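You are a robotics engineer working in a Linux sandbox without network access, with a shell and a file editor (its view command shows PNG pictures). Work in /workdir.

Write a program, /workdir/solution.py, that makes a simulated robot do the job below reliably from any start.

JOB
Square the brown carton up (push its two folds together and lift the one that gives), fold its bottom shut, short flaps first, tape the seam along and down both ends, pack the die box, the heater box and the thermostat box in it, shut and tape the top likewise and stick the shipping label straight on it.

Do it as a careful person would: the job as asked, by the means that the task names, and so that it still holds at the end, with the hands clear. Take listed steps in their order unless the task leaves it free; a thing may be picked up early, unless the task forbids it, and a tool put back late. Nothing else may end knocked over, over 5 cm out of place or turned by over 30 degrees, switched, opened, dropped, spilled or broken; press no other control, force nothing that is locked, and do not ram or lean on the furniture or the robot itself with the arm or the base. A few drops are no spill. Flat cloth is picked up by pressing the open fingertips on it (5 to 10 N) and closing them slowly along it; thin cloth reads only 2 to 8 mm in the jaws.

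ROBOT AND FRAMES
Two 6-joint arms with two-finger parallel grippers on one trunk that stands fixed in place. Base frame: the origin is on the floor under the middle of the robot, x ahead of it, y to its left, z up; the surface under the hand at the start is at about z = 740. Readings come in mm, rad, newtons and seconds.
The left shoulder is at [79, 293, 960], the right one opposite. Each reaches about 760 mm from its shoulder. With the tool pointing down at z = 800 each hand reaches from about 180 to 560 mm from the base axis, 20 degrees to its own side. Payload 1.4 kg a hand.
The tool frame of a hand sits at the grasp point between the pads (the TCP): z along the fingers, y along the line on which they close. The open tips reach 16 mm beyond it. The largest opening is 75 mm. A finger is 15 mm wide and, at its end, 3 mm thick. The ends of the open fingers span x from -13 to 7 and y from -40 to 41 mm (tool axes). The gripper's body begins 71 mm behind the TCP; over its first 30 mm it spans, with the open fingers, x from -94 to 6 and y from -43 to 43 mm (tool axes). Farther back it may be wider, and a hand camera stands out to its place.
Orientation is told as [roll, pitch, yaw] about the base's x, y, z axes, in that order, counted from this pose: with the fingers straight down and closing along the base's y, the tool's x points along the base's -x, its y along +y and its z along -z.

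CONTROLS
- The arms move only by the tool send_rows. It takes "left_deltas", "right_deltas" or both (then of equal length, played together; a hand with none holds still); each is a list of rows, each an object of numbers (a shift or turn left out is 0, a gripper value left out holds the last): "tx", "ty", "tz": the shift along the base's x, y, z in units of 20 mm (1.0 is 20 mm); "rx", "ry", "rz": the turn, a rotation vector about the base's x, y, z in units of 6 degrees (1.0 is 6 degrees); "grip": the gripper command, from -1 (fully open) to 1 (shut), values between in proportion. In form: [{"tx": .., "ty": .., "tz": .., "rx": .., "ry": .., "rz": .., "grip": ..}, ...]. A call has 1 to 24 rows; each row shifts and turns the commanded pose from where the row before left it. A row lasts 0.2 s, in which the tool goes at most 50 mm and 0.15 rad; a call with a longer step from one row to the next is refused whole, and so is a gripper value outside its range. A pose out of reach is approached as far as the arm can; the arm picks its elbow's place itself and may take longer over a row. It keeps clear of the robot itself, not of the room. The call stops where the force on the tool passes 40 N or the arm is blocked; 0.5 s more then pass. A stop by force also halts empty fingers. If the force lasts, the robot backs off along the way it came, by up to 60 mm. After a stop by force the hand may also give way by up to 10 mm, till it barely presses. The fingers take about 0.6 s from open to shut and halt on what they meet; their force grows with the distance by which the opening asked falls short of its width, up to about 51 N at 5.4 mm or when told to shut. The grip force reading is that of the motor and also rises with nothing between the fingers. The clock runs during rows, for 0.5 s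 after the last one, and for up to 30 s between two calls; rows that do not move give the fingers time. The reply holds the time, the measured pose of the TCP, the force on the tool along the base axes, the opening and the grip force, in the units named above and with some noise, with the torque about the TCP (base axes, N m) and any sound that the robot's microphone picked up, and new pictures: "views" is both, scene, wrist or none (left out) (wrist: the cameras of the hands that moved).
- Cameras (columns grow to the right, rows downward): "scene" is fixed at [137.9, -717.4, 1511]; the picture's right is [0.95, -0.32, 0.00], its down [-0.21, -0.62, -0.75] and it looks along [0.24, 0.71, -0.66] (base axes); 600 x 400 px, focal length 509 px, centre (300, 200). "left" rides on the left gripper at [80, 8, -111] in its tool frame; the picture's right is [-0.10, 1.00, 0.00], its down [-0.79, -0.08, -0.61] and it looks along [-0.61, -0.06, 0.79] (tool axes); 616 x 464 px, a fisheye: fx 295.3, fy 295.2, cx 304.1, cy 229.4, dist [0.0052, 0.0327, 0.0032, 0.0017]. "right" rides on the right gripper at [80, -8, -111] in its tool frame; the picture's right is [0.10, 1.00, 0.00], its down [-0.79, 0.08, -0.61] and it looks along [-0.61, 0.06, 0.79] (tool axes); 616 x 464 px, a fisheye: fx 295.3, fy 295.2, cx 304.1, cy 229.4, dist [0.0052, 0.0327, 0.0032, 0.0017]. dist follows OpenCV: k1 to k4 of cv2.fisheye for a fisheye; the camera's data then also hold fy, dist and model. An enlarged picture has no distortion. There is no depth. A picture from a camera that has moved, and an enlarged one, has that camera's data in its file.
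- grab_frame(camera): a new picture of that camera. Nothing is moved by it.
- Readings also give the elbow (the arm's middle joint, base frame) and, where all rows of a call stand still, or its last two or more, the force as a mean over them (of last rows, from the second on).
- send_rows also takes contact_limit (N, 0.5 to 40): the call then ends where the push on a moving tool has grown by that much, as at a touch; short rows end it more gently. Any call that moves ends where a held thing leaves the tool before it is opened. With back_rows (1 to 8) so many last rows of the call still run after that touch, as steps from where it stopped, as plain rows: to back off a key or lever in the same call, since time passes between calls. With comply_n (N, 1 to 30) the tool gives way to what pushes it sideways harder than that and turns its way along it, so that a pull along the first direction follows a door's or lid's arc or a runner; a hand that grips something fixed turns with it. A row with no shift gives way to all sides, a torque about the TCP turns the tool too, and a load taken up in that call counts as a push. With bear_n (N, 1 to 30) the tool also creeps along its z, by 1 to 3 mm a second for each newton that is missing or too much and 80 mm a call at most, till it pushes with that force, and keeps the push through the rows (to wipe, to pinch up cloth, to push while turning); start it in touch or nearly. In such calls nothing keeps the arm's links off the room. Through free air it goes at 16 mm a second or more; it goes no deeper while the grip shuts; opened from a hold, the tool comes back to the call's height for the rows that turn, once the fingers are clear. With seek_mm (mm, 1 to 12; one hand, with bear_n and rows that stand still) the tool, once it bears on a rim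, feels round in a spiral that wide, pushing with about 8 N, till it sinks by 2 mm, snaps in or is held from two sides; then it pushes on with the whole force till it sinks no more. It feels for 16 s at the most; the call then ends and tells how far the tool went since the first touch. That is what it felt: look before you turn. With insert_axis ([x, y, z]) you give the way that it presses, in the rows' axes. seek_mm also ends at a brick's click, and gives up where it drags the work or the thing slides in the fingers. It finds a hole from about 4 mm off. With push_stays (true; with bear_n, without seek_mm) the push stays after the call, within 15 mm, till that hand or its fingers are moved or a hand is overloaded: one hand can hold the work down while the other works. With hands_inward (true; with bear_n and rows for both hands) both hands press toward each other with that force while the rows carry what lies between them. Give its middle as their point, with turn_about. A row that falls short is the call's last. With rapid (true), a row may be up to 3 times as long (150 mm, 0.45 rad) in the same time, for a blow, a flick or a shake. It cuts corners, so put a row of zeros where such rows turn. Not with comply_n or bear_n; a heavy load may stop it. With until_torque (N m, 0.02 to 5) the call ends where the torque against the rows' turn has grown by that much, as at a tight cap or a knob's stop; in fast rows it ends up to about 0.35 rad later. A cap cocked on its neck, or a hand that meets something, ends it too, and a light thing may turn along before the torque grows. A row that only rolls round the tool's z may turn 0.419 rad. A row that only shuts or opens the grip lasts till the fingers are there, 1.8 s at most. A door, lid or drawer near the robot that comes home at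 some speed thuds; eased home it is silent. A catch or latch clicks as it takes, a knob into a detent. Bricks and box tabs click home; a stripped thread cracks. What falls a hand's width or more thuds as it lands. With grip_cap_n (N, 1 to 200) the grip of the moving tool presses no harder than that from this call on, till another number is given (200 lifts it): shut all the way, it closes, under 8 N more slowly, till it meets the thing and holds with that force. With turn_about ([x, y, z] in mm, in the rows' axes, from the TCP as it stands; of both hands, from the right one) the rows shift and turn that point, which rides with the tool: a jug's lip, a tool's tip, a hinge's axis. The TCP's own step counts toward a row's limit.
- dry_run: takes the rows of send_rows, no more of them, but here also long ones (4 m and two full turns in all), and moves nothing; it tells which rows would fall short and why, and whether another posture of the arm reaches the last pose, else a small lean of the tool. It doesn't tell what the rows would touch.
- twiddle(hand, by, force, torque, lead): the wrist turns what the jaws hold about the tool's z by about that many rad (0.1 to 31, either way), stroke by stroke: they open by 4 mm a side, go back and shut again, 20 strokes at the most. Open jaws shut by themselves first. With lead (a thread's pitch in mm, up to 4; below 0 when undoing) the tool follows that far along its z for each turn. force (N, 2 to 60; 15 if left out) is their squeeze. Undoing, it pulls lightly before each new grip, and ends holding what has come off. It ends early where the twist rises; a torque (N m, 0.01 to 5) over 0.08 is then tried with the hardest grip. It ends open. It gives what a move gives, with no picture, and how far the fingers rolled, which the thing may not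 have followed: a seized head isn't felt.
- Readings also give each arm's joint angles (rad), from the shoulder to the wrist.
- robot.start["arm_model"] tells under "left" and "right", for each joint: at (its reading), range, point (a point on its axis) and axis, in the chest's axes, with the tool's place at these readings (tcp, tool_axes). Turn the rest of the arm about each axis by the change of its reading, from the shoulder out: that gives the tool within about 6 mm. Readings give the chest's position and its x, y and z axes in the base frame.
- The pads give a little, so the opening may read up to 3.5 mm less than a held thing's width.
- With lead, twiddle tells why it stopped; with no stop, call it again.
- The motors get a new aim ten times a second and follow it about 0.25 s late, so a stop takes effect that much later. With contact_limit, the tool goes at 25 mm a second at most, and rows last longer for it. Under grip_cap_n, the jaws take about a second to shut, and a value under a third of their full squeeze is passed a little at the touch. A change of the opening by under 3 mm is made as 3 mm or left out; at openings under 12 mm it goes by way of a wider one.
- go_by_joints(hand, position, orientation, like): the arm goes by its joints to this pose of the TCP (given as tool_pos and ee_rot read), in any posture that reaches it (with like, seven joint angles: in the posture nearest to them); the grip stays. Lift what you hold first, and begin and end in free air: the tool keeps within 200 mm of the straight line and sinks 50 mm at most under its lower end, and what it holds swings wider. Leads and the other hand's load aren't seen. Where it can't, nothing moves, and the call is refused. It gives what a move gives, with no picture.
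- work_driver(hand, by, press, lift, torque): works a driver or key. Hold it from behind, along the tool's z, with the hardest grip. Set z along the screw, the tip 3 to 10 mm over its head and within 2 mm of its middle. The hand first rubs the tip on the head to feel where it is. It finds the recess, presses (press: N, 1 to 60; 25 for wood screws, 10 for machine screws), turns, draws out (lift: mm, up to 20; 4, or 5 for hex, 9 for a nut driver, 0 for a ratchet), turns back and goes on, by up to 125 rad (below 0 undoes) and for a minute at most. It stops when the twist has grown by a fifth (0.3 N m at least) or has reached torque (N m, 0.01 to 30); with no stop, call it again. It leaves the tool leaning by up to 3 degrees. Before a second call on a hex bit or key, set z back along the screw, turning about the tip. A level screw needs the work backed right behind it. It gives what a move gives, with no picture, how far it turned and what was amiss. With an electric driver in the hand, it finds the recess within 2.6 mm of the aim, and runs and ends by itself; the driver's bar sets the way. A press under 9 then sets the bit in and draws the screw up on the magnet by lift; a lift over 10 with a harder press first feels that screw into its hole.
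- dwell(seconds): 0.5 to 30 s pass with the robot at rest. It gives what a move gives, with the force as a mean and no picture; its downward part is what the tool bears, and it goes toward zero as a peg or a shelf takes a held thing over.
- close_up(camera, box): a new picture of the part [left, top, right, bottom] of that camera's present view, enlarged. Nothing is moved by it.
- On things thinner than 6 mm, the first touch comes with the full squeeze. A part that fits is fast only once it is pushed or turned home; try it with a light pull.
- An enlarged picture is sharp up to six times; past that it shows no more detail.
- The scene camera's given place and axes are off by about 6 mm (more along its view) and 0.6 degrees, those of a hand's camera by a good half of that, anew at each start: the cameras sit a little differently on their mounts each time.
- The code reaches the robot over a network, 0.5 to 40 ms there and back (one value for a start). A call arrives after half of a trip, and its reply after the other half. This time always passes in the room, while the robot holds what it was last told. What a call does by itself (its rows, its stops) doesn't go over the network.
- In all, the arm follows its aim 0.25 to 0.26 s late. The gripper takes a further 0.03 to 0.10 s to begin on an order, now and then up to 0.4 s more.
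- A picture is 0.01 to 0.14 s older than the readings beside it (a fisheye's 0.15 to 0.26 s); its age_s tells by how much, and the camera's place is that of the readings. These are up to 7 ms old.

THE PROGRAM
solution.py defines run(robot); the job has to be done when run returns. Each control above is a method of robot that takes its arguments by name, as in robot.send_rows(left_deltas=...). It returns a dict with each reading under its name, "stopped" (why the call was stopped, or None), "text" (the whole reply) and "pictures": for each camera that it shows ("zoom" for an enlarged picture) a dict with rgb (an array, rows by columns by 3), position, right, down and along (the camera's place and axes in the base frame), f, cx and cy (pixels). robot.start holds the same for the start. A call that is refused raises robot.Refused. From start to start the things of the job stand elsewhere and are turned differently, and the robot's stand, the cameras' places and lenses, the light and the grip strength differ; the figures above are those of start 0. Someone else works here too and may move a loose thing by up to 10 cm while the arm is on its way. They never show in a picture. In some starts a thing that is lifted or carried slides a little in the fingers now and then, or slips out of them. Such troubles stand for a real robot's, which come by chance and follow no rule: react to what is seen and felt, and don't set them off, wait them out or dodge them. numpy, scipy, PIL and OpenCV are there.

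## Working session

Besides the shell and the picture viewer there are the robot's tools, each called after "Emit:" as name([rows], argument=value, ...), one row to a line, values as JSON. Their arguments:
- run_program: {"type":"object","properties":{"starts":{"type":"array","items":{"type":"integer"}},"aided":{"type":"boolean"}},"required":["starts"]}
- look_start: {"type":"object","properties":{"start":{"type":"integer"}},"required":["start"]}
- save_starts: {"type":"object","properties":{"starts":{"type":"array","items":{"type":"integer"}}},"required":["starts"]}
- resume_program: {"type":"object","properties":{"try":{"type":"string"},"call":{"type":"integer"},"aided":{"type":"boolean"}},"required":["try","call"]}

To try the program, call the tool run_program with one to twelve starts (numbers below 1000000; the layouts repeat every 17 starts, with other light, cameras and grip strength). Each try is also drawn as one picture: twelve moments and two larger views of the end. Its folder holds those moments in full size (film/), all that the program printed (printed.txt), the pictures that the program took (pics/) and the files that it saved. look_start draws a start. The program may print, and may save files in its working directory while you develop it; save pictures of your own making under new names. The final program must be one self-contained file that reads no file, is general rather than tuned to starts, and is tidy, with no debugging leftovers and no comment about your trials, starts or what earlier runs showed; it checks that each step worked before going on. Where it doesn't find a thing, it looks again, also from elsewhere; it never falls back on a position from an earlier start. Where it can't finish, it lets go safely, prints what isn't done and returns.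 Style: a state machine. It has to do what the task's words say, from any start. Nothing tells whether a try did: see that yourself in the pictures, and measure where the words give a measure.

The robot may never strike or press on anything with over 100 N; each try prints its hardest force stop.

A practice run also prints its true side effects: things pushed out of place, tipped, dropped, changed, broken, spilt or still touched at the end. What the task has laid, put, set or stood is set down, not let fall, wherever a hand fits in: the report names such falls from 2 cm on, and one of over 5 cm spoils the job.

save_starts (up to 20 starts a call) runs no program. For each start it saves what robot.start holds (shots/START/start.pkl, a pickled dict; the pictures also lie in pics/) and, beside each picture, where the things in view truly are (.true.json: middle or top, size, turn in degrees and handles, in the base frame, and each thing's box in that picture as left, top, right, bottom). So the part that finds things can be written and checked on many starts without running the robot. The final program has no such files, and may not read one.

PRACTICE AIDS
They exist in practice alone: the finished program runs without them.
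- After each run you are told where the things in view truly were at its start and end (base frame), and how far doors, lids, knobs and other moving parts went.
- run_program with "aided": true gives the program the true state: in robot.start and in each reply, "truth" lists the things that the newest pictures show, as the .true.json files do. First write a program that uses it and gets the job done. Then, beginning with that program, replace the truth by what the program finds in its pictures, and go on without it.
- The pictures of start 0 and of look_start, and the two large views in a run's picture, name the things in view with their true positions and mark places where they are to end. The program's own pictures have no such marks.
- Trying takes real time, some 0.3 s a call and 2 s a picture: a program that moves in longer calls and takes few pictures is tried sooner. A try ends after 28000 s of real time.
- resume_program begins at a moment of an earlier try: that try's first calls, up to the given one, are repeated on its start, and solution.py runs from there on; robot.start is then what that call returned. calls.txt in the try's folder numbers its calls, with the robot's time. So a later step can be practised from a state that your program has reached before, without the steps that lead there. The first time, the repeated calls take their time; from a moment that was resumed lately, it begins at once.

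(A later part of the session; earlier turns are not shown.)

Emit:
run_program(starts=[2,12,8,6], aided=true)

```text
start 2: the program ran to its end; ended at 773 s after 498 calls; force stops 0; side effects: none; picture: runs/083_start2/film.png
truly, at the start (base frame, mm): brown carton middle [430.0, -14.0, 742.0], turned -98.0 degrees; die box middle [592.0, 103.0, 760.0], turned -47.0 degrees; brown carton inside top [386.0, -8.0, 813.0], turned -98.0 degrees; heater box middle [343.0, 170.0, 758.0], turned -16.0 degrees; thermostat box middle [296.0, 374.0, 759.0], turned -28.0 degrees; shipping label middle [463.0, 330.0, 815.0], turned -116.0 degrees; red tape gun middle [392.0, -423.0, 769.0], turned 6.0 degrees; label feeder middle [486.0, 319.0, 777.0], turned -116.0 degrees; brown carton left bottom flap middle [353.0, 26.0, 748.0], turned to 0.0 degrees (shut 90.0, open 0.0); brown carton left wall middle [434.0, 16.0, 748.0], turned to 2.0 degrees (shut 90.0, open 0.0); brown carton front bottom flap middle [345.0, -3.0, 742.0], turned to 0.0 degrees (shut 90.0, open 0.0); brown carton right bottom flap middle [326.0, -172.0, 744.0], turned to -0.0 degrees (shut 90.0, open 0.0); brown carton right wall middle [408.0, -183.0, 744.0], turned to 2.0 degrees (shut 90.0, open 0.0); brown carton back bottom flap middle [327.0, -142.0, 751.0], turned to 0.0 degrees (shut 90.0, open 0.0); brown carton left top flap middle [516.0, 5.0, 748.0], turned to 0.0 degrees (shut 90.0, open 0.0); brown carton back wall middle [412.0, -153.0, 751.0], turned to 178.0 degrees (shut 90.0, open 0.0)
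truly, at the end (base frame, mm): brown carton middle [340.0, -26.0, 792.0], turned 46.0 degrees; die box middle [452.0, -71.0, 767.0], turned 44.0 degrees; brown carton inside top [392.0, -75.0, 748.0], turned 46.0 degrees; shipping label middle [463.0, 330.0, 815.0], turned -116.0 degrees; label feeder middle [486.0, 319.0, 777.0], turned -116.0 degrees; brown carton right top flap middle [463.0, 0.0, 875.0], turned to 1.4 degrees (shut 90.0, open 0.0); brown carton front top flap middle [340.0, -26.0, 879.0], turned to 0.0 degrees (shut 90.0, open 0.0); brown carton right wall middle [464.0, 0.0, 792.0], turned to 88.0 degrees (shut 90.0, open 0.0)
truly, parts that move: brown carton left bottom flap turns from 90 (shut) to 0 (open) degrees: 0 at the start, 0 to 140.2 on the way, 89.8 at the end; brown carton left wall turns from 90 (shut) to 0 (open) degrees: 2 at the start, 2 to 135 on the way, 88 at the end; brown carton front bottom flap turns from 90 (shut) to 0 (open) degrees: 0 at the start, 0 to 90.4 on the way, 90.2 at the end; brown carton right bottom flap turns from 90 (shut) to 0 (open) degrees: -0 at the start, -0 to 139.7 on the way, 89.8 at the end; brown carton right wall turns from 90 (shut) to 0 (open) degrees: 2 at the start, 2 to 135 on the way, 88 at the end; brown carton back bottom flap turns from 90 (shut) to 0 (open) degrees: 0 at the start, -0.3 to 90.3 on the way, 90.1 at the end; brown carton left top flap turns from 90 (shut) to 0 (open) degrees: 0 at the start, 0 to 1.4 on the way, 1.4 at the end; brown carton back wall turns from 90 (shut) to 0 (open) degrees: 178 at the start, 45 to 178 on the way, 92 at the end
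stand up: the carton isn't between the fingers
pack: the left hand was stopped: stopped in row 4 (left hand): the arm was blocked (forearm on something outside); the commanded pose is now the measured one
pack: can't find the thermostat box
pack: can't find the thermostat box
Not done: pack the boxes, shut the top, tape the top, stick the label on straight, put the tape gun back
calls 498 t 773

start 12: the program ran to its end; ended at 500 s after 296 calls; force stops 0; side effects: none; picture: runs/083_start12/film.png
truly, at the start (base frame, mm): brown carton middle [390.0, -30.0, 742.0], turned -90.0 degrees; die box middle [497.0, 123.0, 760.0], turned -1.0 degrees; brown carton inside top [345.0, -30.0, 813.0], turned -90.0 degrees; heater box middle [336.0, 335.0, 758.0], turned 151.0 degrees; thermostat box middle [305.0, 233.0, 759.0], turned 179.0 degrees; shipping label middle [510.0, 245.0, 815.0], turned -90.0 degrees; brown carton left bottom flap middle [308.0, 0.0, 748.0], turned to 0.0 degrees (shut 90.0, open 0.0); brown carton front bottom flap middle [304.0, -30.0, 742.0], turned to 0.0 degrees (shut 90.0, open 0.0); brown carton left wall middle [390.0, 0.0, 748.0], turned to 2.0 degrees (shut 90.0, open 0.0); brown carton back bottom flap middle [304.0, -170.0, 751.0], turned to 0.0 degrees (shut 90.0, open 0.0); label feeder middle [536.0, 245.0, 777.0], turned -90.0 degrees; brown carton right bottom flap middle [308.0, -200.0, 744.0], turned to -0.0 degrees (shut 90.0, open 0.0); brown carton back wall middle [390.0, -170.0, 751.0], turned to 178.0 degrees (shut 90.0, open 0.0); brown carton left top flap middle [472.0, 0.0, 748.0], turned to 0.0 degrees (shut 90.0, open 0.0); brown carton front top flap middle [476.0, -30.0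, 742.0], turned to 0.0 degrees (shut 90.0, open 0.0); brown carton right wall middle [390.0, -200.0, 744.0], turned to 2.0 degrees (shut 90.0, open 0.0)
truly, at the end (base frame, mm): brown carton middle [352.0, -172.0, 861.0], turned -44.0 degrees; die box middle [497.0, 124.0, 760.0], turned -1.0 degrees; heater box middle [336.0, 335.0, 758.0], turned 151.0 degrees; thermostat box middle [305.0, 233.0, 759.0], turned 179.0 degrees; shipping label middle [510.0, 245.0, 815.0], turned -90.0 degrees; brown carton front bottom flap middle [370.0, -153.0, 936.0], turned to 48.9 degrees (shut 90.0, open 0.0); brown carton left bottom flap middle [355.0, -78.0, 909.0], turned to 88.6 degrees (shut 90.0, open 0.0); brown carton left wall middle [331.0, -52.0, 861.0], turned to 87.2 degrees (shut 90.0, open 0.0); brown carton front top flap middle [352.0, -172.0, 775.0], turned to 0.8 degrees (shut 90.0, open 0.0); brown carton right bottom flap middle [452.0, -168.0, 909.0], turned to 88.6 degrees (shut 90.0, open 0.0); brown carton back bottom flap middle [438.0, -93.0, 936.0], turned to 48.8 degrees (shut 90.0, open 0.0); brown carton left top flap middle [331.0, -53.0, 779.0], turned to 1.3 degrees (shut 90.0, open 0.0); label feeder middle [536.0, 245.0, 777.0], turned -90.0 degrees; brown carton right wall middle [477.0, -194.0, 861.0], turned to 87.2 degrees (shut 90.0, open 0.0); brown carton back wall middle [456.0, -74.0, 861.0], turned to 92.8 degrees (shut 90.0, open 0.0); brown carton right top flap middle [477.0, -194.0, 779.0], turned to 0.6 degrees (shut 90.0, open 0.0)
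truly, parts that move: brown carton left bottom flap turns from 90 (shut) to 0 (open) degrees: 0 at the start, 0 to 140.7 on the way, 88.6 at the end; brown carton front bottom flap turns from 90 (shut) to 0 (open) degrees: 0 at the start, -0.3 to 90.4 on the way, 48.9 at the end; brown carton left wall turns from 90 (shut) to 0 (open) degrees: 2 at the start, 2 to 135 on the way, 87.2 at the end; brown carton back bottom flap turns from 90 (shut) to 0 (open) degrees: 0 at the start, -1 to 90.3 on the way, 48.8 at the end; brown carton right bottom flap turns from 90 (shut) to 0 (open) degrees: -0 at the start, -0 to 139.6 on the way, 88.6 at the end; brown carton back wall turns from 90 (shut) to 0 (open) degrees: 178 at the start, 45 to 178 on the way, 92.8 at the end; brown carton left top flap turns from 90 (shut) to 0 (open) degrees: 0 at the start, 0 to 1.4 on the way, 1.3 at the end; brown carton front top flap turns from 90 (shut) to 0 (open) degrees: 0 at the start, -0.9 to 1.9 on the way, 0.8 at the end
tape end: the right hand was stopped: stopped in row 4 (right hand): the held thing left the tool; the commanded pose is now the measured one
tape end: can't find the tape gun
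tape end: can't find the tape gun
tape end: can't find the tape gun
Not done: tape the bottom, pack the boxes, shut the top, tape the top, stick the label on straight, put the tape gun back
calls 296 t 500

start 8: the program ran to its end; ended at 355 s after 208 calls; force stops 0; side effects: none; picture: runs/083_start8/film.png
truly, at the start (base frame, mm): brown carton middle [412.0, -149.0, 742.0], turned -93.0 degrees; die box middle [450.0, 51.0, 760.0], turned 145.0 degrees; brown carton inside top [367.0, -146.0, 813.0], turned -93.0 degrees; heater box middle [411.0, 180.0, 758.0], turned 82.0 degrees; thermostat box middle [645.0, 18.0, 759.0], turned 116.0 degrees; shipping label middle [587.0, 185.0, 815.0], turned -90.0 degrees; brown carton left bottom flap middle [331.0, -114.0, 748.0], turned to 0.0 degrees (shut 90.0, open 0.0); brown carton front bottom flap middle [326.0, -144.0, 742.0], turned to 0.0 degrees (shut 90.0, open 0.0); brown carton left wall middle [413.0, -119.0, 748.0], turned to 2.0 degrees (shut 90.0, open 0.0); brown carton back bottom flap middle [318.0, -284.0, 751.0], turned to 0.0 degrees (shut 90.0, open 0.0); brown carton left top flap middle [496.0, -124.0, 748.0], turned to 0.0 degrees (shut 90.0, open 0.0); brown carton back wall middle [404.0, -289.0, 751.0], turned to 178.0 degrees (shut 90.0, open 0.0); brown carton front top flap middle [498.0, -154.0, 742.0], turned to 0.0 degrees (shut 90.0, open 0.0); brown carton back top flap middle [490.0, -293.0, 751.0], turned to 0.0 degrees (shut 90.0, open 0.0); label feeder middle [613.0, 185.0, 777.0], turned -90.0 degrees
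truly, at the end (base frame, mm): brown carton middle [377.0, -176.0, 861.0], turned -45.0 degrees; die box middle [382.0, 302.0, 760.0], turned -164.0 degrees; brown carton inside top [427.0, -125.0, 906.0], turned -45.0 degrees; heater box middle [411.0, 180.0, 758.0], turned 82.0 degrees; thermostat box middle [645.0, 18.0, 759.0], turned 116.0 degrees; shipping label middle [587.0, 185.0, 815.0], turned -90.0 degrees; brown carton front bottom flap middle [395.0, -157.0, 936.0], turned to 48.5 degrees (shut 90.0, open 0.0); brown carton left bottom flap middle [380.0, -80.0, 910.0], turned to 87.3 degrees (shut 90.0, open 0.0); brown carton back bottom flap middle [460.0, -95.0, 936.0], turned to 49.1 degrees (shut 90.0, open 0.0); brown carton right bottom flap middle [475.0, -172.0, 910.0], turned to 87.3 degrees (shut 90.0, open 0.0); brown carton left wall middle [355.0, -54.0, 861.0], turned to 89.1 degrees (shut 90.0, open 0.0); brown carton right wall middle [500.0, -197.0, 861.0], turned to 89.1 degrees (shut 90.0, open 0.0); brown carton back wall middle [479.0, -75.0, 861.0], turned to 90.9 degrees (shut 90.0, open 0.0); brown carton front top flap middle [377.0, -176.0, 775.0], turned to 1.4 degrees (shut 90.0, open 0.0); brown carton left top flap middle [355.0, -54.0, 779.0], turned to -0.0 degrees (shut 90.0, open 0.0); brown carton back top flap middle [478.0, -76.0, 775.0], turned to 1.3 degrees (shut 90.0, open 0.0)
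truly, parts that move: brown carton left bottom flap turns from 90 (shut) to 0 (open) degrees: 0 at the start, 0 to 140.5 on the way, 87.3 at the end; brown carton front bottom flap turns from 90 (shut) to 0 (open) degrees: 0 at the start, -0.5 to 90.3 on the way, 48.5 at the end; brown carton left wall turns from 90 (shut) to 0 (open) degrees: 2 at the start, 2 to 135 on the way, 89.1 at the end; brown carton back bottom flap turns from 90 (shut) to 0 (open) degrees: 0 at the start, -1 to 90.3 on the way, 49.1 at the end; brown carton left top flap turns from 90 (shut) to 0 (open) degrees: 0 at the start, 0 to 0 on the way, -0 at the end; brown carton back wall turns from 90 (shut) to 0 (open) degrees: 178 at the start, 45 to 178 on the way, 90.9 at the end; brown carton front top flap turns from 90 (shut) to 0 (open) degrees: 0 at the start, 0 to 1.6 on the way, 1.4 at the end; brown carton back top flap turns from 90 (shut) to 0 (open) degrees: 0 at the start, 0 to 3.8 on the way, 1.3 at the end
tape end: out of reach for the right arm
tape end: out of reach for the right arm
tape end: out of reach for the right arm
tape end: out of reach for the right arm
Not done: tape the bottom, pack the boxes, shut the top, tape the top, stick the label on straight, put the tape gun back
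calls 208 t 355

start 6: the program ran to its end; ended at 812 s after 498 calls; force stops 0; side effects: sc heater was dropped, not set down; heater box was let fall 6 cm into its place; picture: runs/083_start6/film.png
truly, at the start (base frame, mm): brown carton middle [443.0, -40.0, 742.0], turned -69.0 degrees; die box middle [438.0, 140.0, 760.0], turned -147.0 degrees; brown carton inside top [402.0, -56.0, 813.0], turned -69.0 degrees; heater box middle [418.0, 330.0, 758.0], turned -87.0 degrees; thermostat box middle [602.0, 91.0, 759.0], turned -126.0 degrees; shipping label middle [577.0, 272.0, 815.0], turned -53.0 degrees; brown carton left bottom flap middle [356.0, -41.0, 748.0], turned to 0.0 degrees (shut 90.0, open 0.0); brown carton front bottom flap middle [363.0, -70.0, 742.0], turned to 0.0 degrees (shut 90.0, open 0.0); brown carton left wall middle [433.0, -12.0, 748.0], turned to 2.0 degrees (shut 90.0, open 0.0); brown carton back bottom flap middle [412.0, -201.0, 751.0], turned to 0.0 degrees (shut 90.0, open 0.0); brown carton left top flap middle [510.0, 17.0, 748.0], turned to 0.0 degrees (shut 90.0, open 0.0); brown carton back wall middle [493.0, -171.0, 751.0], turned to 178.0 degrees (shut 90.0, open 0.0); brown carton front top flap middle [524.0, -9.0, 742.0], turned to 0.0 degrees (shut 90.0, open 0.0); label feeder middle [598.0, 287.0, 777.0], turned -53.0 degrees; brown carton back top flap middle [573.0, -140.0, 751.0], turned to 0.0 degrees (shut 90.0, open 0.0)
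truly, at the end (base frame, mm): brown carton middle [351.0, 3.0, 792.0], turned 41.0 degrees; die box middle [457.0, -55.0, 767.0], turned 39.0 degrees; brown carton inside top [397.0, -52.0, 748.0], turned 41.0 degrees; heater box middle [468.0, 257.0, 758.0], turned -100.0 degrees; thermostat box middle [602.0, 91.0, 759.0], turned -126.0 degrees; shipping label middle [577.0, 272.0, 815.0], turned -53.0 degrees; brown carton right top flap middle [475.0, 15.0, 875.0], turned to 1.4 degrees (shut 90.0, open 0.0); brown carton right wall middle [476.0, 15.0, 792.0], turned to 89.1 degrees (shut 90.0, open 0.0); brown carton front top flap middle [351.0, 2.0, 879.0], turned to 0.2 degrees (shut 90.0, open 0.0); label feeder middle [598.0, 287.0, 777.0], turned -53.0 degrees; red tape gun middle [555.0, -435.0, 769.0], turned 43.0 degrees; brown carton right bottom flap middle [449.0, -9.0, 746.0], turned to 89.8 degrees (shut 90.0, open 0.0); brown carton back top flap middle [446.0, -105.0, 879.0], turned to 0.5 degrees (shut 90.0, open 0.0); brown carton front bottom flap middle [374.0, -24.0, 742.0], turned to 90.1 degrees (shut 90.0, open 0.0); brown carton back wall middle [446.0, -105.0, 792.0], turned to 90.9 degrees (shut 90.0, open 0.0); brown carton back bottom flap middle [422.0, -78.0, 742.0], turned to 90.1 degrees (shut 90.0, open 0.0)
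truly, parts that move: brown carton left bottom flap turns from 90 (shut) to 0 (open) degrees: 0 at the start, 0 to 141.7 on the way, 89.8 at the end; brown carton front bottom flap turns from 90 (shut) to 0 (open) degrees: 0 at the start, -1.7 to 90.4 on the way, 90.1 at the end; brown carton left wall turns from 90 (shut) to 0 (open) degrees: 2 at the start, 2 to 135 on the way, 89.1 at the end; brown carton back bottom flap turns from 90 (shut) to 0 (open) degrees: 0 at the start, -0.9 to 90.3 on the way, 90.1 at the end; brown carton left top flap turns from 90 (shut) to 0 (open) degrees: 0 at the start, -1 to 3 on the way, 1.4 at the end; brown carton back wall turns from 90 (shut) to 0 (open) degrees: 178 at the start, 45 to 178 on the way, 90.9 at the end; brown carton front top flap turns from 90 (shut) to 0 (open) degrees: 0 at the start, -0.6 to 4 on the way, 0.2 at the end; brown carton back top flap turns from 90 (shut) to 0 (open) degrees: 0 at the start, 0 to 4.1 on the way, 0.5 at the end
pack: the die box isn't in the fingers
pack: the carton is no longer where it was
pack: the carton is no longer where it was
pack: the left hand was stopped: stopped in row 7 (left hand): the held thing left the tool; the commanded pose is now the measured one
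Not done: pack the boxes, shut the top, tape the top, stick the label on straight, put the tape gun back
calls 498 t 812
```

```bash
cd /workdir && tar czf bak/src_083.tgz src && wc -l src/*.py && ls runs | tail -20
```

```text
   113 src/a_geo.py
   290 src/b_arm.py
   174 src/c_things.py
   129 src/d_space.py
   110 src/dev.py
   258 src/e_see.py
   227 src/f_sight.py
   317 src/g_skill.py
   603 src/h_job.py
    12 src/survey.py
     2 src/z_run.py
  2235 total
076_start0
076_start1
076_start11
076_start2
077_start2
078_start0
078_start1
078_start11
078_start2
079_start1
080_start0
080_start10
080_start12
080_start2
081_start12
082_start2
083_start12
083_start2
083_start6
083_start8
```

```bash
cd /workdir && cat tools/tr.sh tools/l.sh tools/lg.sh && tools/tr.sh 083
```

```text
#!/bin/bash
# tr.sh NNN : troubles of all starts of a run
for d in runs/$1_start*; do echo "## $d $(tail -1 $d/printed.txt)"; awk '/^===/{s=$2"@"$4} /^\[[0-9]+\]/{n=$1} /^TROUBLE/{print s, n, $0}' $d/log.txt | sed -e "s/'expect:29'//; s/TROUBLE //; s/'//g" | cut -c1-200; done
#!/bin/bash
# l.sh RUN FROM TO [width]: compact log between two call numbers
awk -v a=$2 -v b=$3 '/^\[[0-9]+\]/{n=substr($1,2)+0} n>=a && n<=b' $( [ -d runs/$1 ] && echo runs/$1/log.txt || echo runs/$1*/log.txt ) | sed -E -e 's/<[a-z_]+:[0-9]+//g' -e 's/ +/ /g' -e 's/\[ /[/g' -e 's/([0-9])\.[0-9]+/\1/g' -e 's/\. / /g' -e 's/\.\]/]/g' -e 's/-0([] ])/0\1/g' | cut -c1-${4:-190} | uniq
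#!/bin/bash
# lg.sh runs/NNN_startS : states, troubles, sightings
grep -E "^===|TROUBLE|LOCATE|RECHECK|HOLD|SHOWS|TEXT|MARGIN|REALIGN" $1/log.txt | sed -e 's/\. */ /g' -e 's/  */ /g' | cut -c1-${2:-170}
## runs/083_start12 calls 296 t 500
tape_end@194 [206] the right hand was stopped: stopped in row 4 (right hand): the held thing left the tool; the commanded pose is now the measured one [tape_end:1889, approach:676, travel:663, move:21
tape_end@206 [246] cant find the tape gun [tape_end:1876, locate:1156, ]
tape_end@246 [271] cant find the tape gun [tape_end:1876, locate:1156, ]
tape_end@271 [296] cant find the tape gun [tape_end:1876, locate:1156, ]
## runs/083_start2 calls 498 t 773
stand_up@79 [88] the carton isnt between the fingers [stand_up:1825, roll_carton:1359, clamp:1284, check:1267, ]
pack@433 [458] the left hand was stopped: stopped in row 4 (left hand): the arm was blocked (forearm on something outside); the commanded pose is now the measured one [pack:1989, let_go:1474, move:214
pack@458 [479] cant find the thermostat box [pack:1963, ]
pack@479 [498] cant find the thermostat box [pack:1963, ]
## runs/083_start6 calls 498 t 812
pack@357 [381] the die box isnt in the fingers [pack:1972, take:1437, grasp:1427]
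pack@381 [388] the carton is no longer where it was [pack:1960, turn_carton:1343, shift_carton:1336, clamp:1269, recheck:2181, recheck:1184, ]
pack@388 [420] the carton is no longer where it was [pack:1960, turn_carton:1343, shift_carton:1336, clamp:1269, recheck:2181, recheck:1184, ]
pack@471 [498] the left hand was stopped: stopped in row 7 (left hand): the held thing left the tool; the commanded pose is now the measured one [pack:1982, approach:676, travel:663, move:2145, move:3
## runs/083_start8 calls 208 t 355
tape_end@197 [199] out of reach for the right arm [tape_end:1877, take:1437, grasp:1420, approach:677, posture:682]
tape_end@199 [202] out of reach for the right arm [tape_end:1877, take:1437, grasp:1420, approach:677, posture:682]
tape_end@202 [205] out of reach for the right arm [tape_end:1877, take:1437, grasp:1420, approach:677, posture:682]
tape_end@205 [208] out of reach for the right arm [tape_end:1877, take:1437, grasp:1420, approach:677, posture:682]
```

```bash
cd /workdir && cat src/h_job.py | sed -n 1,330p
```

```text
# ---------------------------------------------------------------- the job

def tilted(degrees):
    """Tool axes with x along x and the fingers down, but pointing along x by so much."""
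    return frame(V(sind(degrees), 0, -cosd(degrees)), x=EX)


def jaws(along, pitch, side, swivel):
    """Tool axes for pinching a sheet that runs along a level way but dips by pitch; the hand may swivel in the sheet's plane."""
    return frame(cosd(pitch)*along - sind(pitch)*EZ, x=side*cross(EZ, along)) @ rot(EY, swivel)


def box_grips(box, rolls=(0,), shifts=(0, -20, 20)):
    length, width, height = 2*box.form[0].half
    grips = []
    for turn in (0, 180) + (90, 270)*int(length < 70):
        across = length if turn % 180 else width
        for tilt, roll, shift, extra in grid((15, 0, -18, -35, -50), rolls, shifts if length > 70 else (0,), (24, 14)):
            grips.append(Grip(rz(turn) @ V(shift, 0, height - 4), rz(turn) @ rot(EX, roll) @ tilted(tilt), across, min(75, across + extra),
                              14, 0.3*abs(roll) + 0.05*abs(tilt) + 0.1*abs(shift) + 0.5*(24 - min(extra, 75 - across))))
    return grips


def packing_grips(box):
    length, width, height = 2*box.form[0].half
    return [Grip(rz(turn) @ V(12*(length > 70), 0, height - 1), rz(turn) @ tilted(15), width, width + extra, 14, 0.5*(24 - extra))
            for turn in (0, 180) for extra in (23, 14)]


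HANDLE = V(-62, -19, 25)
TURNING_GRIPS = [Grip(HANDLE, rot(EY, -pitch) @ DOWN, 20, 52, 200, 0.1*pitch) for pitch in (5, 20, 35)]
TAPING_GRIP = Grip(HANDLE, tilted(33), 20, 52, 200)
ROLLER = V(141, -50, 29)
SHORT_FOLD = ((-2, 58, 0, 2), (20, 55, 20, 4), (41, 43, 45, 4), (52, 22, 70, 4), (53, 2, 90, 4), (52, -11, 90, 4))
LONG_FOLD = ((-4, 58, 0, 2), (8, 58, 15, 5), (20, 56, 25, 7), (41, 43, 45, 7), (52, 22, 70, 6), (53, 4, 90, 6), (53, 2, 90, 9))
LANES = {'die box': (1, 42, 44, 16), 'heater box': (1, 40, -22, 0), 'thermostat box': (-1, 65, -15, 0)}


class Job(Hands):
    """The state machine. Each state looks, acts, checks what came of it and names the next state."""

    TRIES = 7
    STEPS = ('square the carton up', 'fold the bottom shut', 'tape the bottom', 'pack the boxes', 'shut the top', 'tape the top',
             'stick the label on straight')

    def __init__(self, rig):
        super().__init__(rig)
        self.visits, self.troubled, self.gun_moved = collections.Counter(), False, False
        self.folded = self.taped = 0
        self.fold_height, self.label_hold, self.done = 6.8, (1, 0), set()

    def step(self, state):
        if self.troubled:
            self.recover()
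        return getattr(self, state)()

    def run(self, state='survey'):
        while state != 'end':
            stage = state, self.carton.form.lower_shut, self.folded, self.taped, len(self.packed)
            self.tries = self.visits[stage] = self.visits[stage] + 1
            if self.tries > self.TRIES:
                state = {'return_gun': 'withdraw', 'withdraw': 'end'}.get(state, 'return_gun')
                continue
            try:
                state = self.step(state)
            except Trouble as why:
                print(f"{state.replace('_', ' ')}: {why}")
                state, self.troubled = why.remedy or state, True
        left = [step for step in self.STEPS if step not in self.done] + ['put the tape gun back']*self.gun_moved
        print('Not done: ' + ', '.join(left) if left else 'The job is done.')

    def recover(self):
        """Frees the hands, so that a state can begin anew."""
        self.back_off()
        for h, (name, _) in list(self.held.items()):
            self.put(h, self.things[name].x)
        self.troubled = False

    def survey(self):
        self.sight.survey()
        self.measure_table()
        return 'ready_gun'

    def measure_table(self):
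        """The table reaches at least as far as what stands on it; the room's wall may be right beside that."""
        feet = np.vstack([self.things[name].corners() for name in (*BOXES, 'label feeder')] + [self.carton.place - 70*EX])
        self.feet, self.left_end = feet, max(340, feet[:, 1].max())
        self.space.room_parts.append(Block((500, self.left_end + 290, 1000), (2000, 400, 2000)))

    def front(self, y):
        """From where on there is table for certain."""
        return np.minimum(330, (self.feet[:, 0] + 0.12*np.abs(self.feet[:, 1] - np.asarray(y)[..., None])).min(-1))

    def best_grip(self, h, name, grips, *states):
        rate = np.min([self.rate_grips(h, name, grips, x) for x in states], 0)
        worth = np.minimum(rate, 15) - [grip.cost for grip in grips] - 100*(rate < 3)
        return grips[np.argmax(worth)], worth.max()

    def gun_stand(self):
        """Where the gun lies so that the hand can take it from the front, out of the carton's way."""
        gun, roll, options = self.things['tape gun'], GUN[1].centre*FLAT, []
        start = on_table(self.gun_home) + rz(self.gun_home[2]) @ roll
        for dx, dy, yaw in grid((0, -30, 30, -60), (0, -35, -70), (45, 58, 70, 82)):
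            x = V(*(start + V(dx, dy, 0) - rz(yaw) @ roll)[:2], yaw)
            balls = gun.balls()
            room = (self.space.distance(on_table(x) + balls[:, :3] @ rz(yaw).T, ['tape gun']) - balls[:, 3]).min()
            reach = min(self.rate_grips(RIGHT, 'tape gun', [TAPING_GRIP], x)[0],
                        self.best_grip(RIGHT, 'tape gun', TURNING_GRIPS, gun.x, x)[1] + 8)
            cost = 0.03*abs(dx) - 0.03*dy + 0.1*max(0, start[1] + dy + 470) + 0.2*max(0, self.front(x[1]) + 40 - start[0] - dx)
            options.append((min(room, 25) + min(reach, 18) - cost, x))
        return max(options, key=lambda option: option[0])[1]

    def move_gun(self, x):
        gun = self.things['tape gun']
        self.take(RIGHT, 'tape gun', self.best_grip(RIGHT, 'tape gun', TURNING_GRIPS, gun.x, x)[0])
        grip, self.gun_moved = self.held[RIGHT][1], True
        self.rig.move(right=[grip.goal(gun.x + s*(x - gun.x), up=25) for s in (0.5, 1)], speed=100, turn=30)
        self.put(RIGHT, x)

    def ready_gun(self):
        self.sight.locate('tape gun')
        if not self.gun_moved:
            self.gun_home = self.things['tape gun'].x.copy()
        self.move_gun(self.gun_stand())
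        return 'make_room'

    def squaring_room(self, x):
        """Points that the carton and the fingers pass while it is squared up."""
        wall = [(-170 - d, v, d + 5) for d in range(0, 101, 20) for v in np.linspace(-121, 121, 9)]
        fingers = [(u, v, z) for u, z in ((-200, 15), (-235, 50), (-265, 80), (205, 15), (235, 55)) for v in (-20, 0, 25, 50)]
        return np.vstack([on_table(x) + np.array(wall + fingers) @ rz(x[2]).T, self.sweep([x], [0])])

    def working_room(self, place):
        """Points that the standing carton passes as it is turned."""
        return on_table(place) + np.array([r*toward(a) + z*EZ for r in (50, 100, 135) for a in range(0, 360, 12) for z in (20, 75)])

    def choose_places(self):
        """Where the carton is squared up, and where it then stands."""
        fixed, yaw = ['carton', *BOXES], self.carton.x[2]
        front = float(self.front(-120))

        def worth(points):
            near = np.minimum(self.space.distance(points, ['carton']), 15)
            return 2*min(self.space.distance(points, fixed).min(), 20) + 0.3*np.mean(np.sort(near)[:10]).clip(-20)
        self.bench = max(grid((370, 385, 400, 415), range(-170, -99, 15)),
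                         key=lambda p: worth(self.working_room(p)) - 0.1*abs(p[1] + 125) - 0.15*abs(p[0] - max(385, front + 90)))
        self.packing_place = max(((self.rig.arm[LEFT].base + 490*toward(a))[:2] for a in np.arange(-54, -46, 1.5)),
                                 key=lambda p: worth(self.working_room(p)) - 0.15*abs(p[0] - max(370, front + 70)))
        self.flat_place = max(grid(range(340, 441, 20), range(-230, -39, 15), yaw + wrap(V(-90, -98, -82) - yaw)),
                              key=lambda x: worth(self.squaring_room(x)) - 0.4*abs(wrap(x[2] + 90))
                              - 0.04*abs(x[1] + 130) - 0.1*abs(x[0] - 385) - 0.3*max(0, front + 60 - x[0]))
        states, sides, _ = self.way_for_carton(self.flat_place, BOXES)
        self.keep_free = np.vstack([self.sweep(states, sides), self.squaring_room(self.flat_place),
                                    self.working_room(self.bench), self.working_room(self.packing_place)])

    def spots_for(self, name):
        """Free places for a box, from which it can be packed; the handiest first."""
        box = self.things[name]
        xs = grid(range(220, 541, 20), np.arange(60, self.left_end, 20), range(0, 180, 15))
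        R, part = turns(xs[:, 2]), box.form[0]
        places = np.column_stack([xs[:, :2], np.full(len(xs), TABLE)])
        rim = places[:, None] + (part.centre + grid(np.linspace(-1, 1, 6), (-1, 0, 1), (0,))*part.half) @ np.swapaxes(R, 1, 2)
        room = self.space.distance(rim, [name]).min(1)
        keep = (room > 18) & (rim[..., 1].max(1) < self.left_end) & (rim[..., 0].min(1) > self.front(xs[:, 1]) - 10)
        xs, R, places, room = xs[keep], R[keep], places[keep], room[keep]
        aside = part.distance((self.keep_free - places[:, None]) @ R).min(1)
        reach = np.max([np.min([self.space.rate(LEFT, places + R @ (grip.at - back*grip.R[:, 2]), R @ grip.R, TCP, gap=grip.opening,
                                                without=[name]) for back in (0, 70)], 0) for grip in packing_grips(box)[::2]], 0)
        worth = np.minimum(reach, 15) + 0.4*np.minimum(room, 50) + np.minimum(aside, 25) - 0.02*np.linalg.norm(places - box.place, axis=1)
        return [xs[k] for k in np.argsort(-worth) if reach[k] > 5 and aside[k] > 10]

    def move_box(self, name):
        """Sets a box down at a better place; tells whether there is one that the hand gets it to."""
        box = self.things[name]
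        grips = box_grips(box)
        grips = [grip for grip, rate in zip(grips, self.rate_grips(LEFT, name, grips, box.x)) if rate > 3]
        if not grips:
            return self.drag_box(name)
        for spot in self.spots_for(name)[:40]:
            grip, worth, x = max(((*self.best_grip(LEFT, name, grips, box.x, x), x) for x in (spot, spot - V(0, 0, 180))),
                                 key=lambda option: option[1])
            if worth > -50:
                self.take(LEFT, name, grip)
                self.put(LEFT, x)
                return True
        return False

    def drag_box(self, name):
        """Slides a box that the hand can only take askew to where it gets at it better; tells whether it could."""
        box = self.things[name]
        grip, worth = self.best_grip(LEFT, name, box_grips(box, range(-30, 31, 10), range(-44, 45, 22)), box.x)
        balls, square, options = box.balls(), box_grips(box), []
        for shift in grid(range(-75, 76, 25), range(-75, 76, 25), (0,)):
            way = box.place + balls[:, :3] @ box.axes.T + np.linspace(0, 1, 5)[:, None, None]*shift
            room, (x, y, _) = (self.space.distance(way, [name]) - balls[:, 3]).min(1), way[-1].T
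            on_top = (shift[0] > 0 or x.min() > self.front(y).max()) and (shift[1] <= 0 or y.max() < self.left_end)
            if on_top and room.min() >= min(room[0], 5) and self.rate_grips(LEFT, name, [grip], box.x + shift)[0] > 3:
                options.append((self.best_grip(LEFT, name, square, box.x + shift)[1] + 0.1*min(room[-1], 40) - 0.02*norm(shift), box.x + shift))
        better, x = max(options, key=lambda option: option[0], default=(-100, None))
        if min(worth, better) < -50:
            return False
        self.grasp(LEFT, name, grip)
        self.rig.move(left=self.held[LEFT][1].goal(x, up=1, push=TOUCH), speed=50)
        self.leave(LEFT, x)
        return True

    def make_room(self):
        """Moves the boxes that lie where the carton has to go."""
        self.choose_places()
        room = {name: self.things[name].blocks()[0].distance(self.keep_free).min() for name in BOXES}
        for name in sorted(BOXES, key=room.get):
            if room[name] < 8:
                self.sight.locate(name)
                if self.move_box(name):
                    return 'make_room'
        return 'square_up'

    def square_up(self):
        """Opens the carton, unless it shows to be open."""
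        carton = self.carton
        self.sight.locate('carton')
        carton.skews = ()
        if carton.x[3] > 70:
            return 'stand_up'
        if carton.x[3] < 9:
            carton.x[3], carton.doubt[3] = 2, 0
            clear = self.space.distance(self.squaring_room(carton.x[:3]), ['carton']).min() > 5
            if not clear or (np.abs(carton.x[:3] - self.flat_place) > V(30, 25, 7)).any():
                self.shift_carton(self.flat_place, V(12, 8, 5))
        u, v, _ = carton.axes.T

        def slanted(degrees):
            return rot(v, degrees) @ rz(carton.x[2] + 90) @ DOWN
        anchor, hinge = self.touch_folds(u, slanted)
        try:
            self.lift_fold(anchor, hinge, u, slanted)
            self.overbend(anchor, hinge, u, slanted)
        finally:
            carton.x[:2], carton.skews, carton.doubt[3] = (anchor + 103*u)[:2], (85, 58, 30, 2), 12
            self.lose_sight(carton.place + 30*u, (320, 250, 150))
        return 'square_up'

    def touch_folds(self, u, slanted):
        """Plants the left fingers behind the left fold and sets the right ones to the right fold, at just its height.

        Returns where the left ones are, and the crease about which the right ones then swing."""
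        rig, carton = self.rig, self.carton
        half, rise = 100 + 70*cosd(carton.x[3]), 140*(sind(carton.x[3]) - sind(2))

        def tips(height, **how):
            return {LEFT: Goal(carton.place - (half + 12)*u + height*EZ, slanted(-28), 0, **how),
                    RIGHT: Goal(carton.place + (half + 16)*u + (height + rise)*EZ, slanted(25), 0, **how)}
        self.space.approach(**tips(70))
        self.sight.recheck('carton', *HANDS)
        rig.move(**tips(22), settle=2)
        rig.move(**tips(-7, push=TOUCH), speed=60)
        level = rig.where(RIGHT)[2] + 0.32*rig.force(RIGHT)[2] + self.fold_height if carton.flat else TABLE + rise
        foot, aim = rig.where(LEFT)*FLAT, level
        rig.move(left=Goal(rig.where(LEFT), push=-7*EZ))
        for _ in range(4):
            rig.move(right=Goal(foot + (2*half + 26)*u + aim*EZ), speed=40, settle=0.8)
            rig.move(right=Goal(foot + (2*half - 12)*u + aim*EZ, push=TOUCH), speed=25)
            anchor, start = rig.where(LEFT), rig.where(RIGHT)
            if abs(level - start[2]) < 1.2 or not carton.flat:
                break
            aim += 0.8*(level - start[2])
        return anchor, start - 140*(cosd(carton.x[3])*u + sind(carton.x[3])*EZ)

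    def lift_fold(self, anchor, hinge, u, slanted):
        """Pushes the folds together and lifts the right one, till the walls are past square."""
        rig, skew = self.rig, self.carton.x[3]

        def push(angle, force):
            at = hinge + 140*(cosd(angle)*u + sind(angle)*EZ)
            line = unit(at - anchor)
            return (Goal(R=slanted(-max(28, angle - 60)), push=max(0, force - 4)*line - 7*EZ),
                    Goal(at, slanted(25 + 0.3*min(angle, 40)), push=-force*line))

        def go(*steps):
            for left, right in (push(*step) for step in steps if step[0] >= skew):
                rig.move(left=left, right=right, speed=60)
            return norm(rig.where(RIGHT) - rig.where(LEFT))
        if self.carton.flat:
            for force in (8, 16):
                span = go((skew, force))
                if span < 325:
                    self.fold_height -= 1.8
                    raise Trouble('the fingers slip over the fold')
            if span - go((8, 16), (15, 16), (25, 12)) < 2.5:
                go((12, 12), (skew, 8), (skew, 0))
                self.fold_height += 1.3
                raise Trouble("the carton doesn't open")
        go((25, 5), (40, 4), (55, 2), (70, 2), (85, 2), (100, 2))
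        expect(norm(rig.lag(RIGHT)) < 25, "the fold doesn't rise")

    def overbend(self, anchor, hinge, u, slanted):
        """Hooks the right fingers over the raised fold and holds the walls well past square, so that they stay up."""
        rig, corner = self.rig, hinge + 140*(cosd(100)*u + sind(100)*EZ) + 3*(EZ - u)

        def over(at, slant, beyond=20):
            return Goal(at + rot(cross(EZ, u), slant - 17) @ (2*u - beyond*EZ), slanted(slant) @ rot(EY, 0.6*slant - 12), push=TOUCH)

        def swing(radius, *angles):
            rig.move(right=[over(corner - 144*EZ + radius*(cosd(a)*u + sind(a)*EZ), -25) for a in angles], speed=60)
        rig.move(right=[over(corner, 20, 8), over(corner, 0, 14), over(corner - 4*EZ, -25)], speed=40)
        rig.move(left=[Goal(anchor + 12*(EZ - u), push=TOUCH), Goal(anchor + 110*EZ - 90*u), Goal(anchor + 170*EZ - 200*u, slanted(-28))], speed=100)
        swing(140, 105, 120, 132, 141)
        rig.call('dwell', seconds=20)
        swing(144, 135, 120, 105, 90, 75)
        rig.move(right=Goal(corner + 70*u + 41*EZ))

    def stand_up(self):
        """Stands the lying carton on its far end."""
        carton = self.carton
        self.sight.locate('carton')
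        if carton.form.lying:
            self.roll_carton(38 if carton.form.lower_shut else 33, 33, self.bench, carton.form._replace(lying=False))
            self.sight.locate('carton')
            expect(not carton.form.lying, "the carton doesn't stand")
        carton.forms, carton.doubt[3:] = [], (4, 3, 3, 3, 3)
        self.folded = self.taped = 0
        self.done.add('square the carton up')
        return 'pack' if carton.form.lower_shut else 'fold_short_flap'

    def fold_short_flap(self):
        self.turn_carton(-90)
        self.fold(self.folded, SHORT_FOLD, 55)
        self.folded += 1
        return 'fold_short_flap' if self.folded < 2 else 'crease_short_flaps'
```

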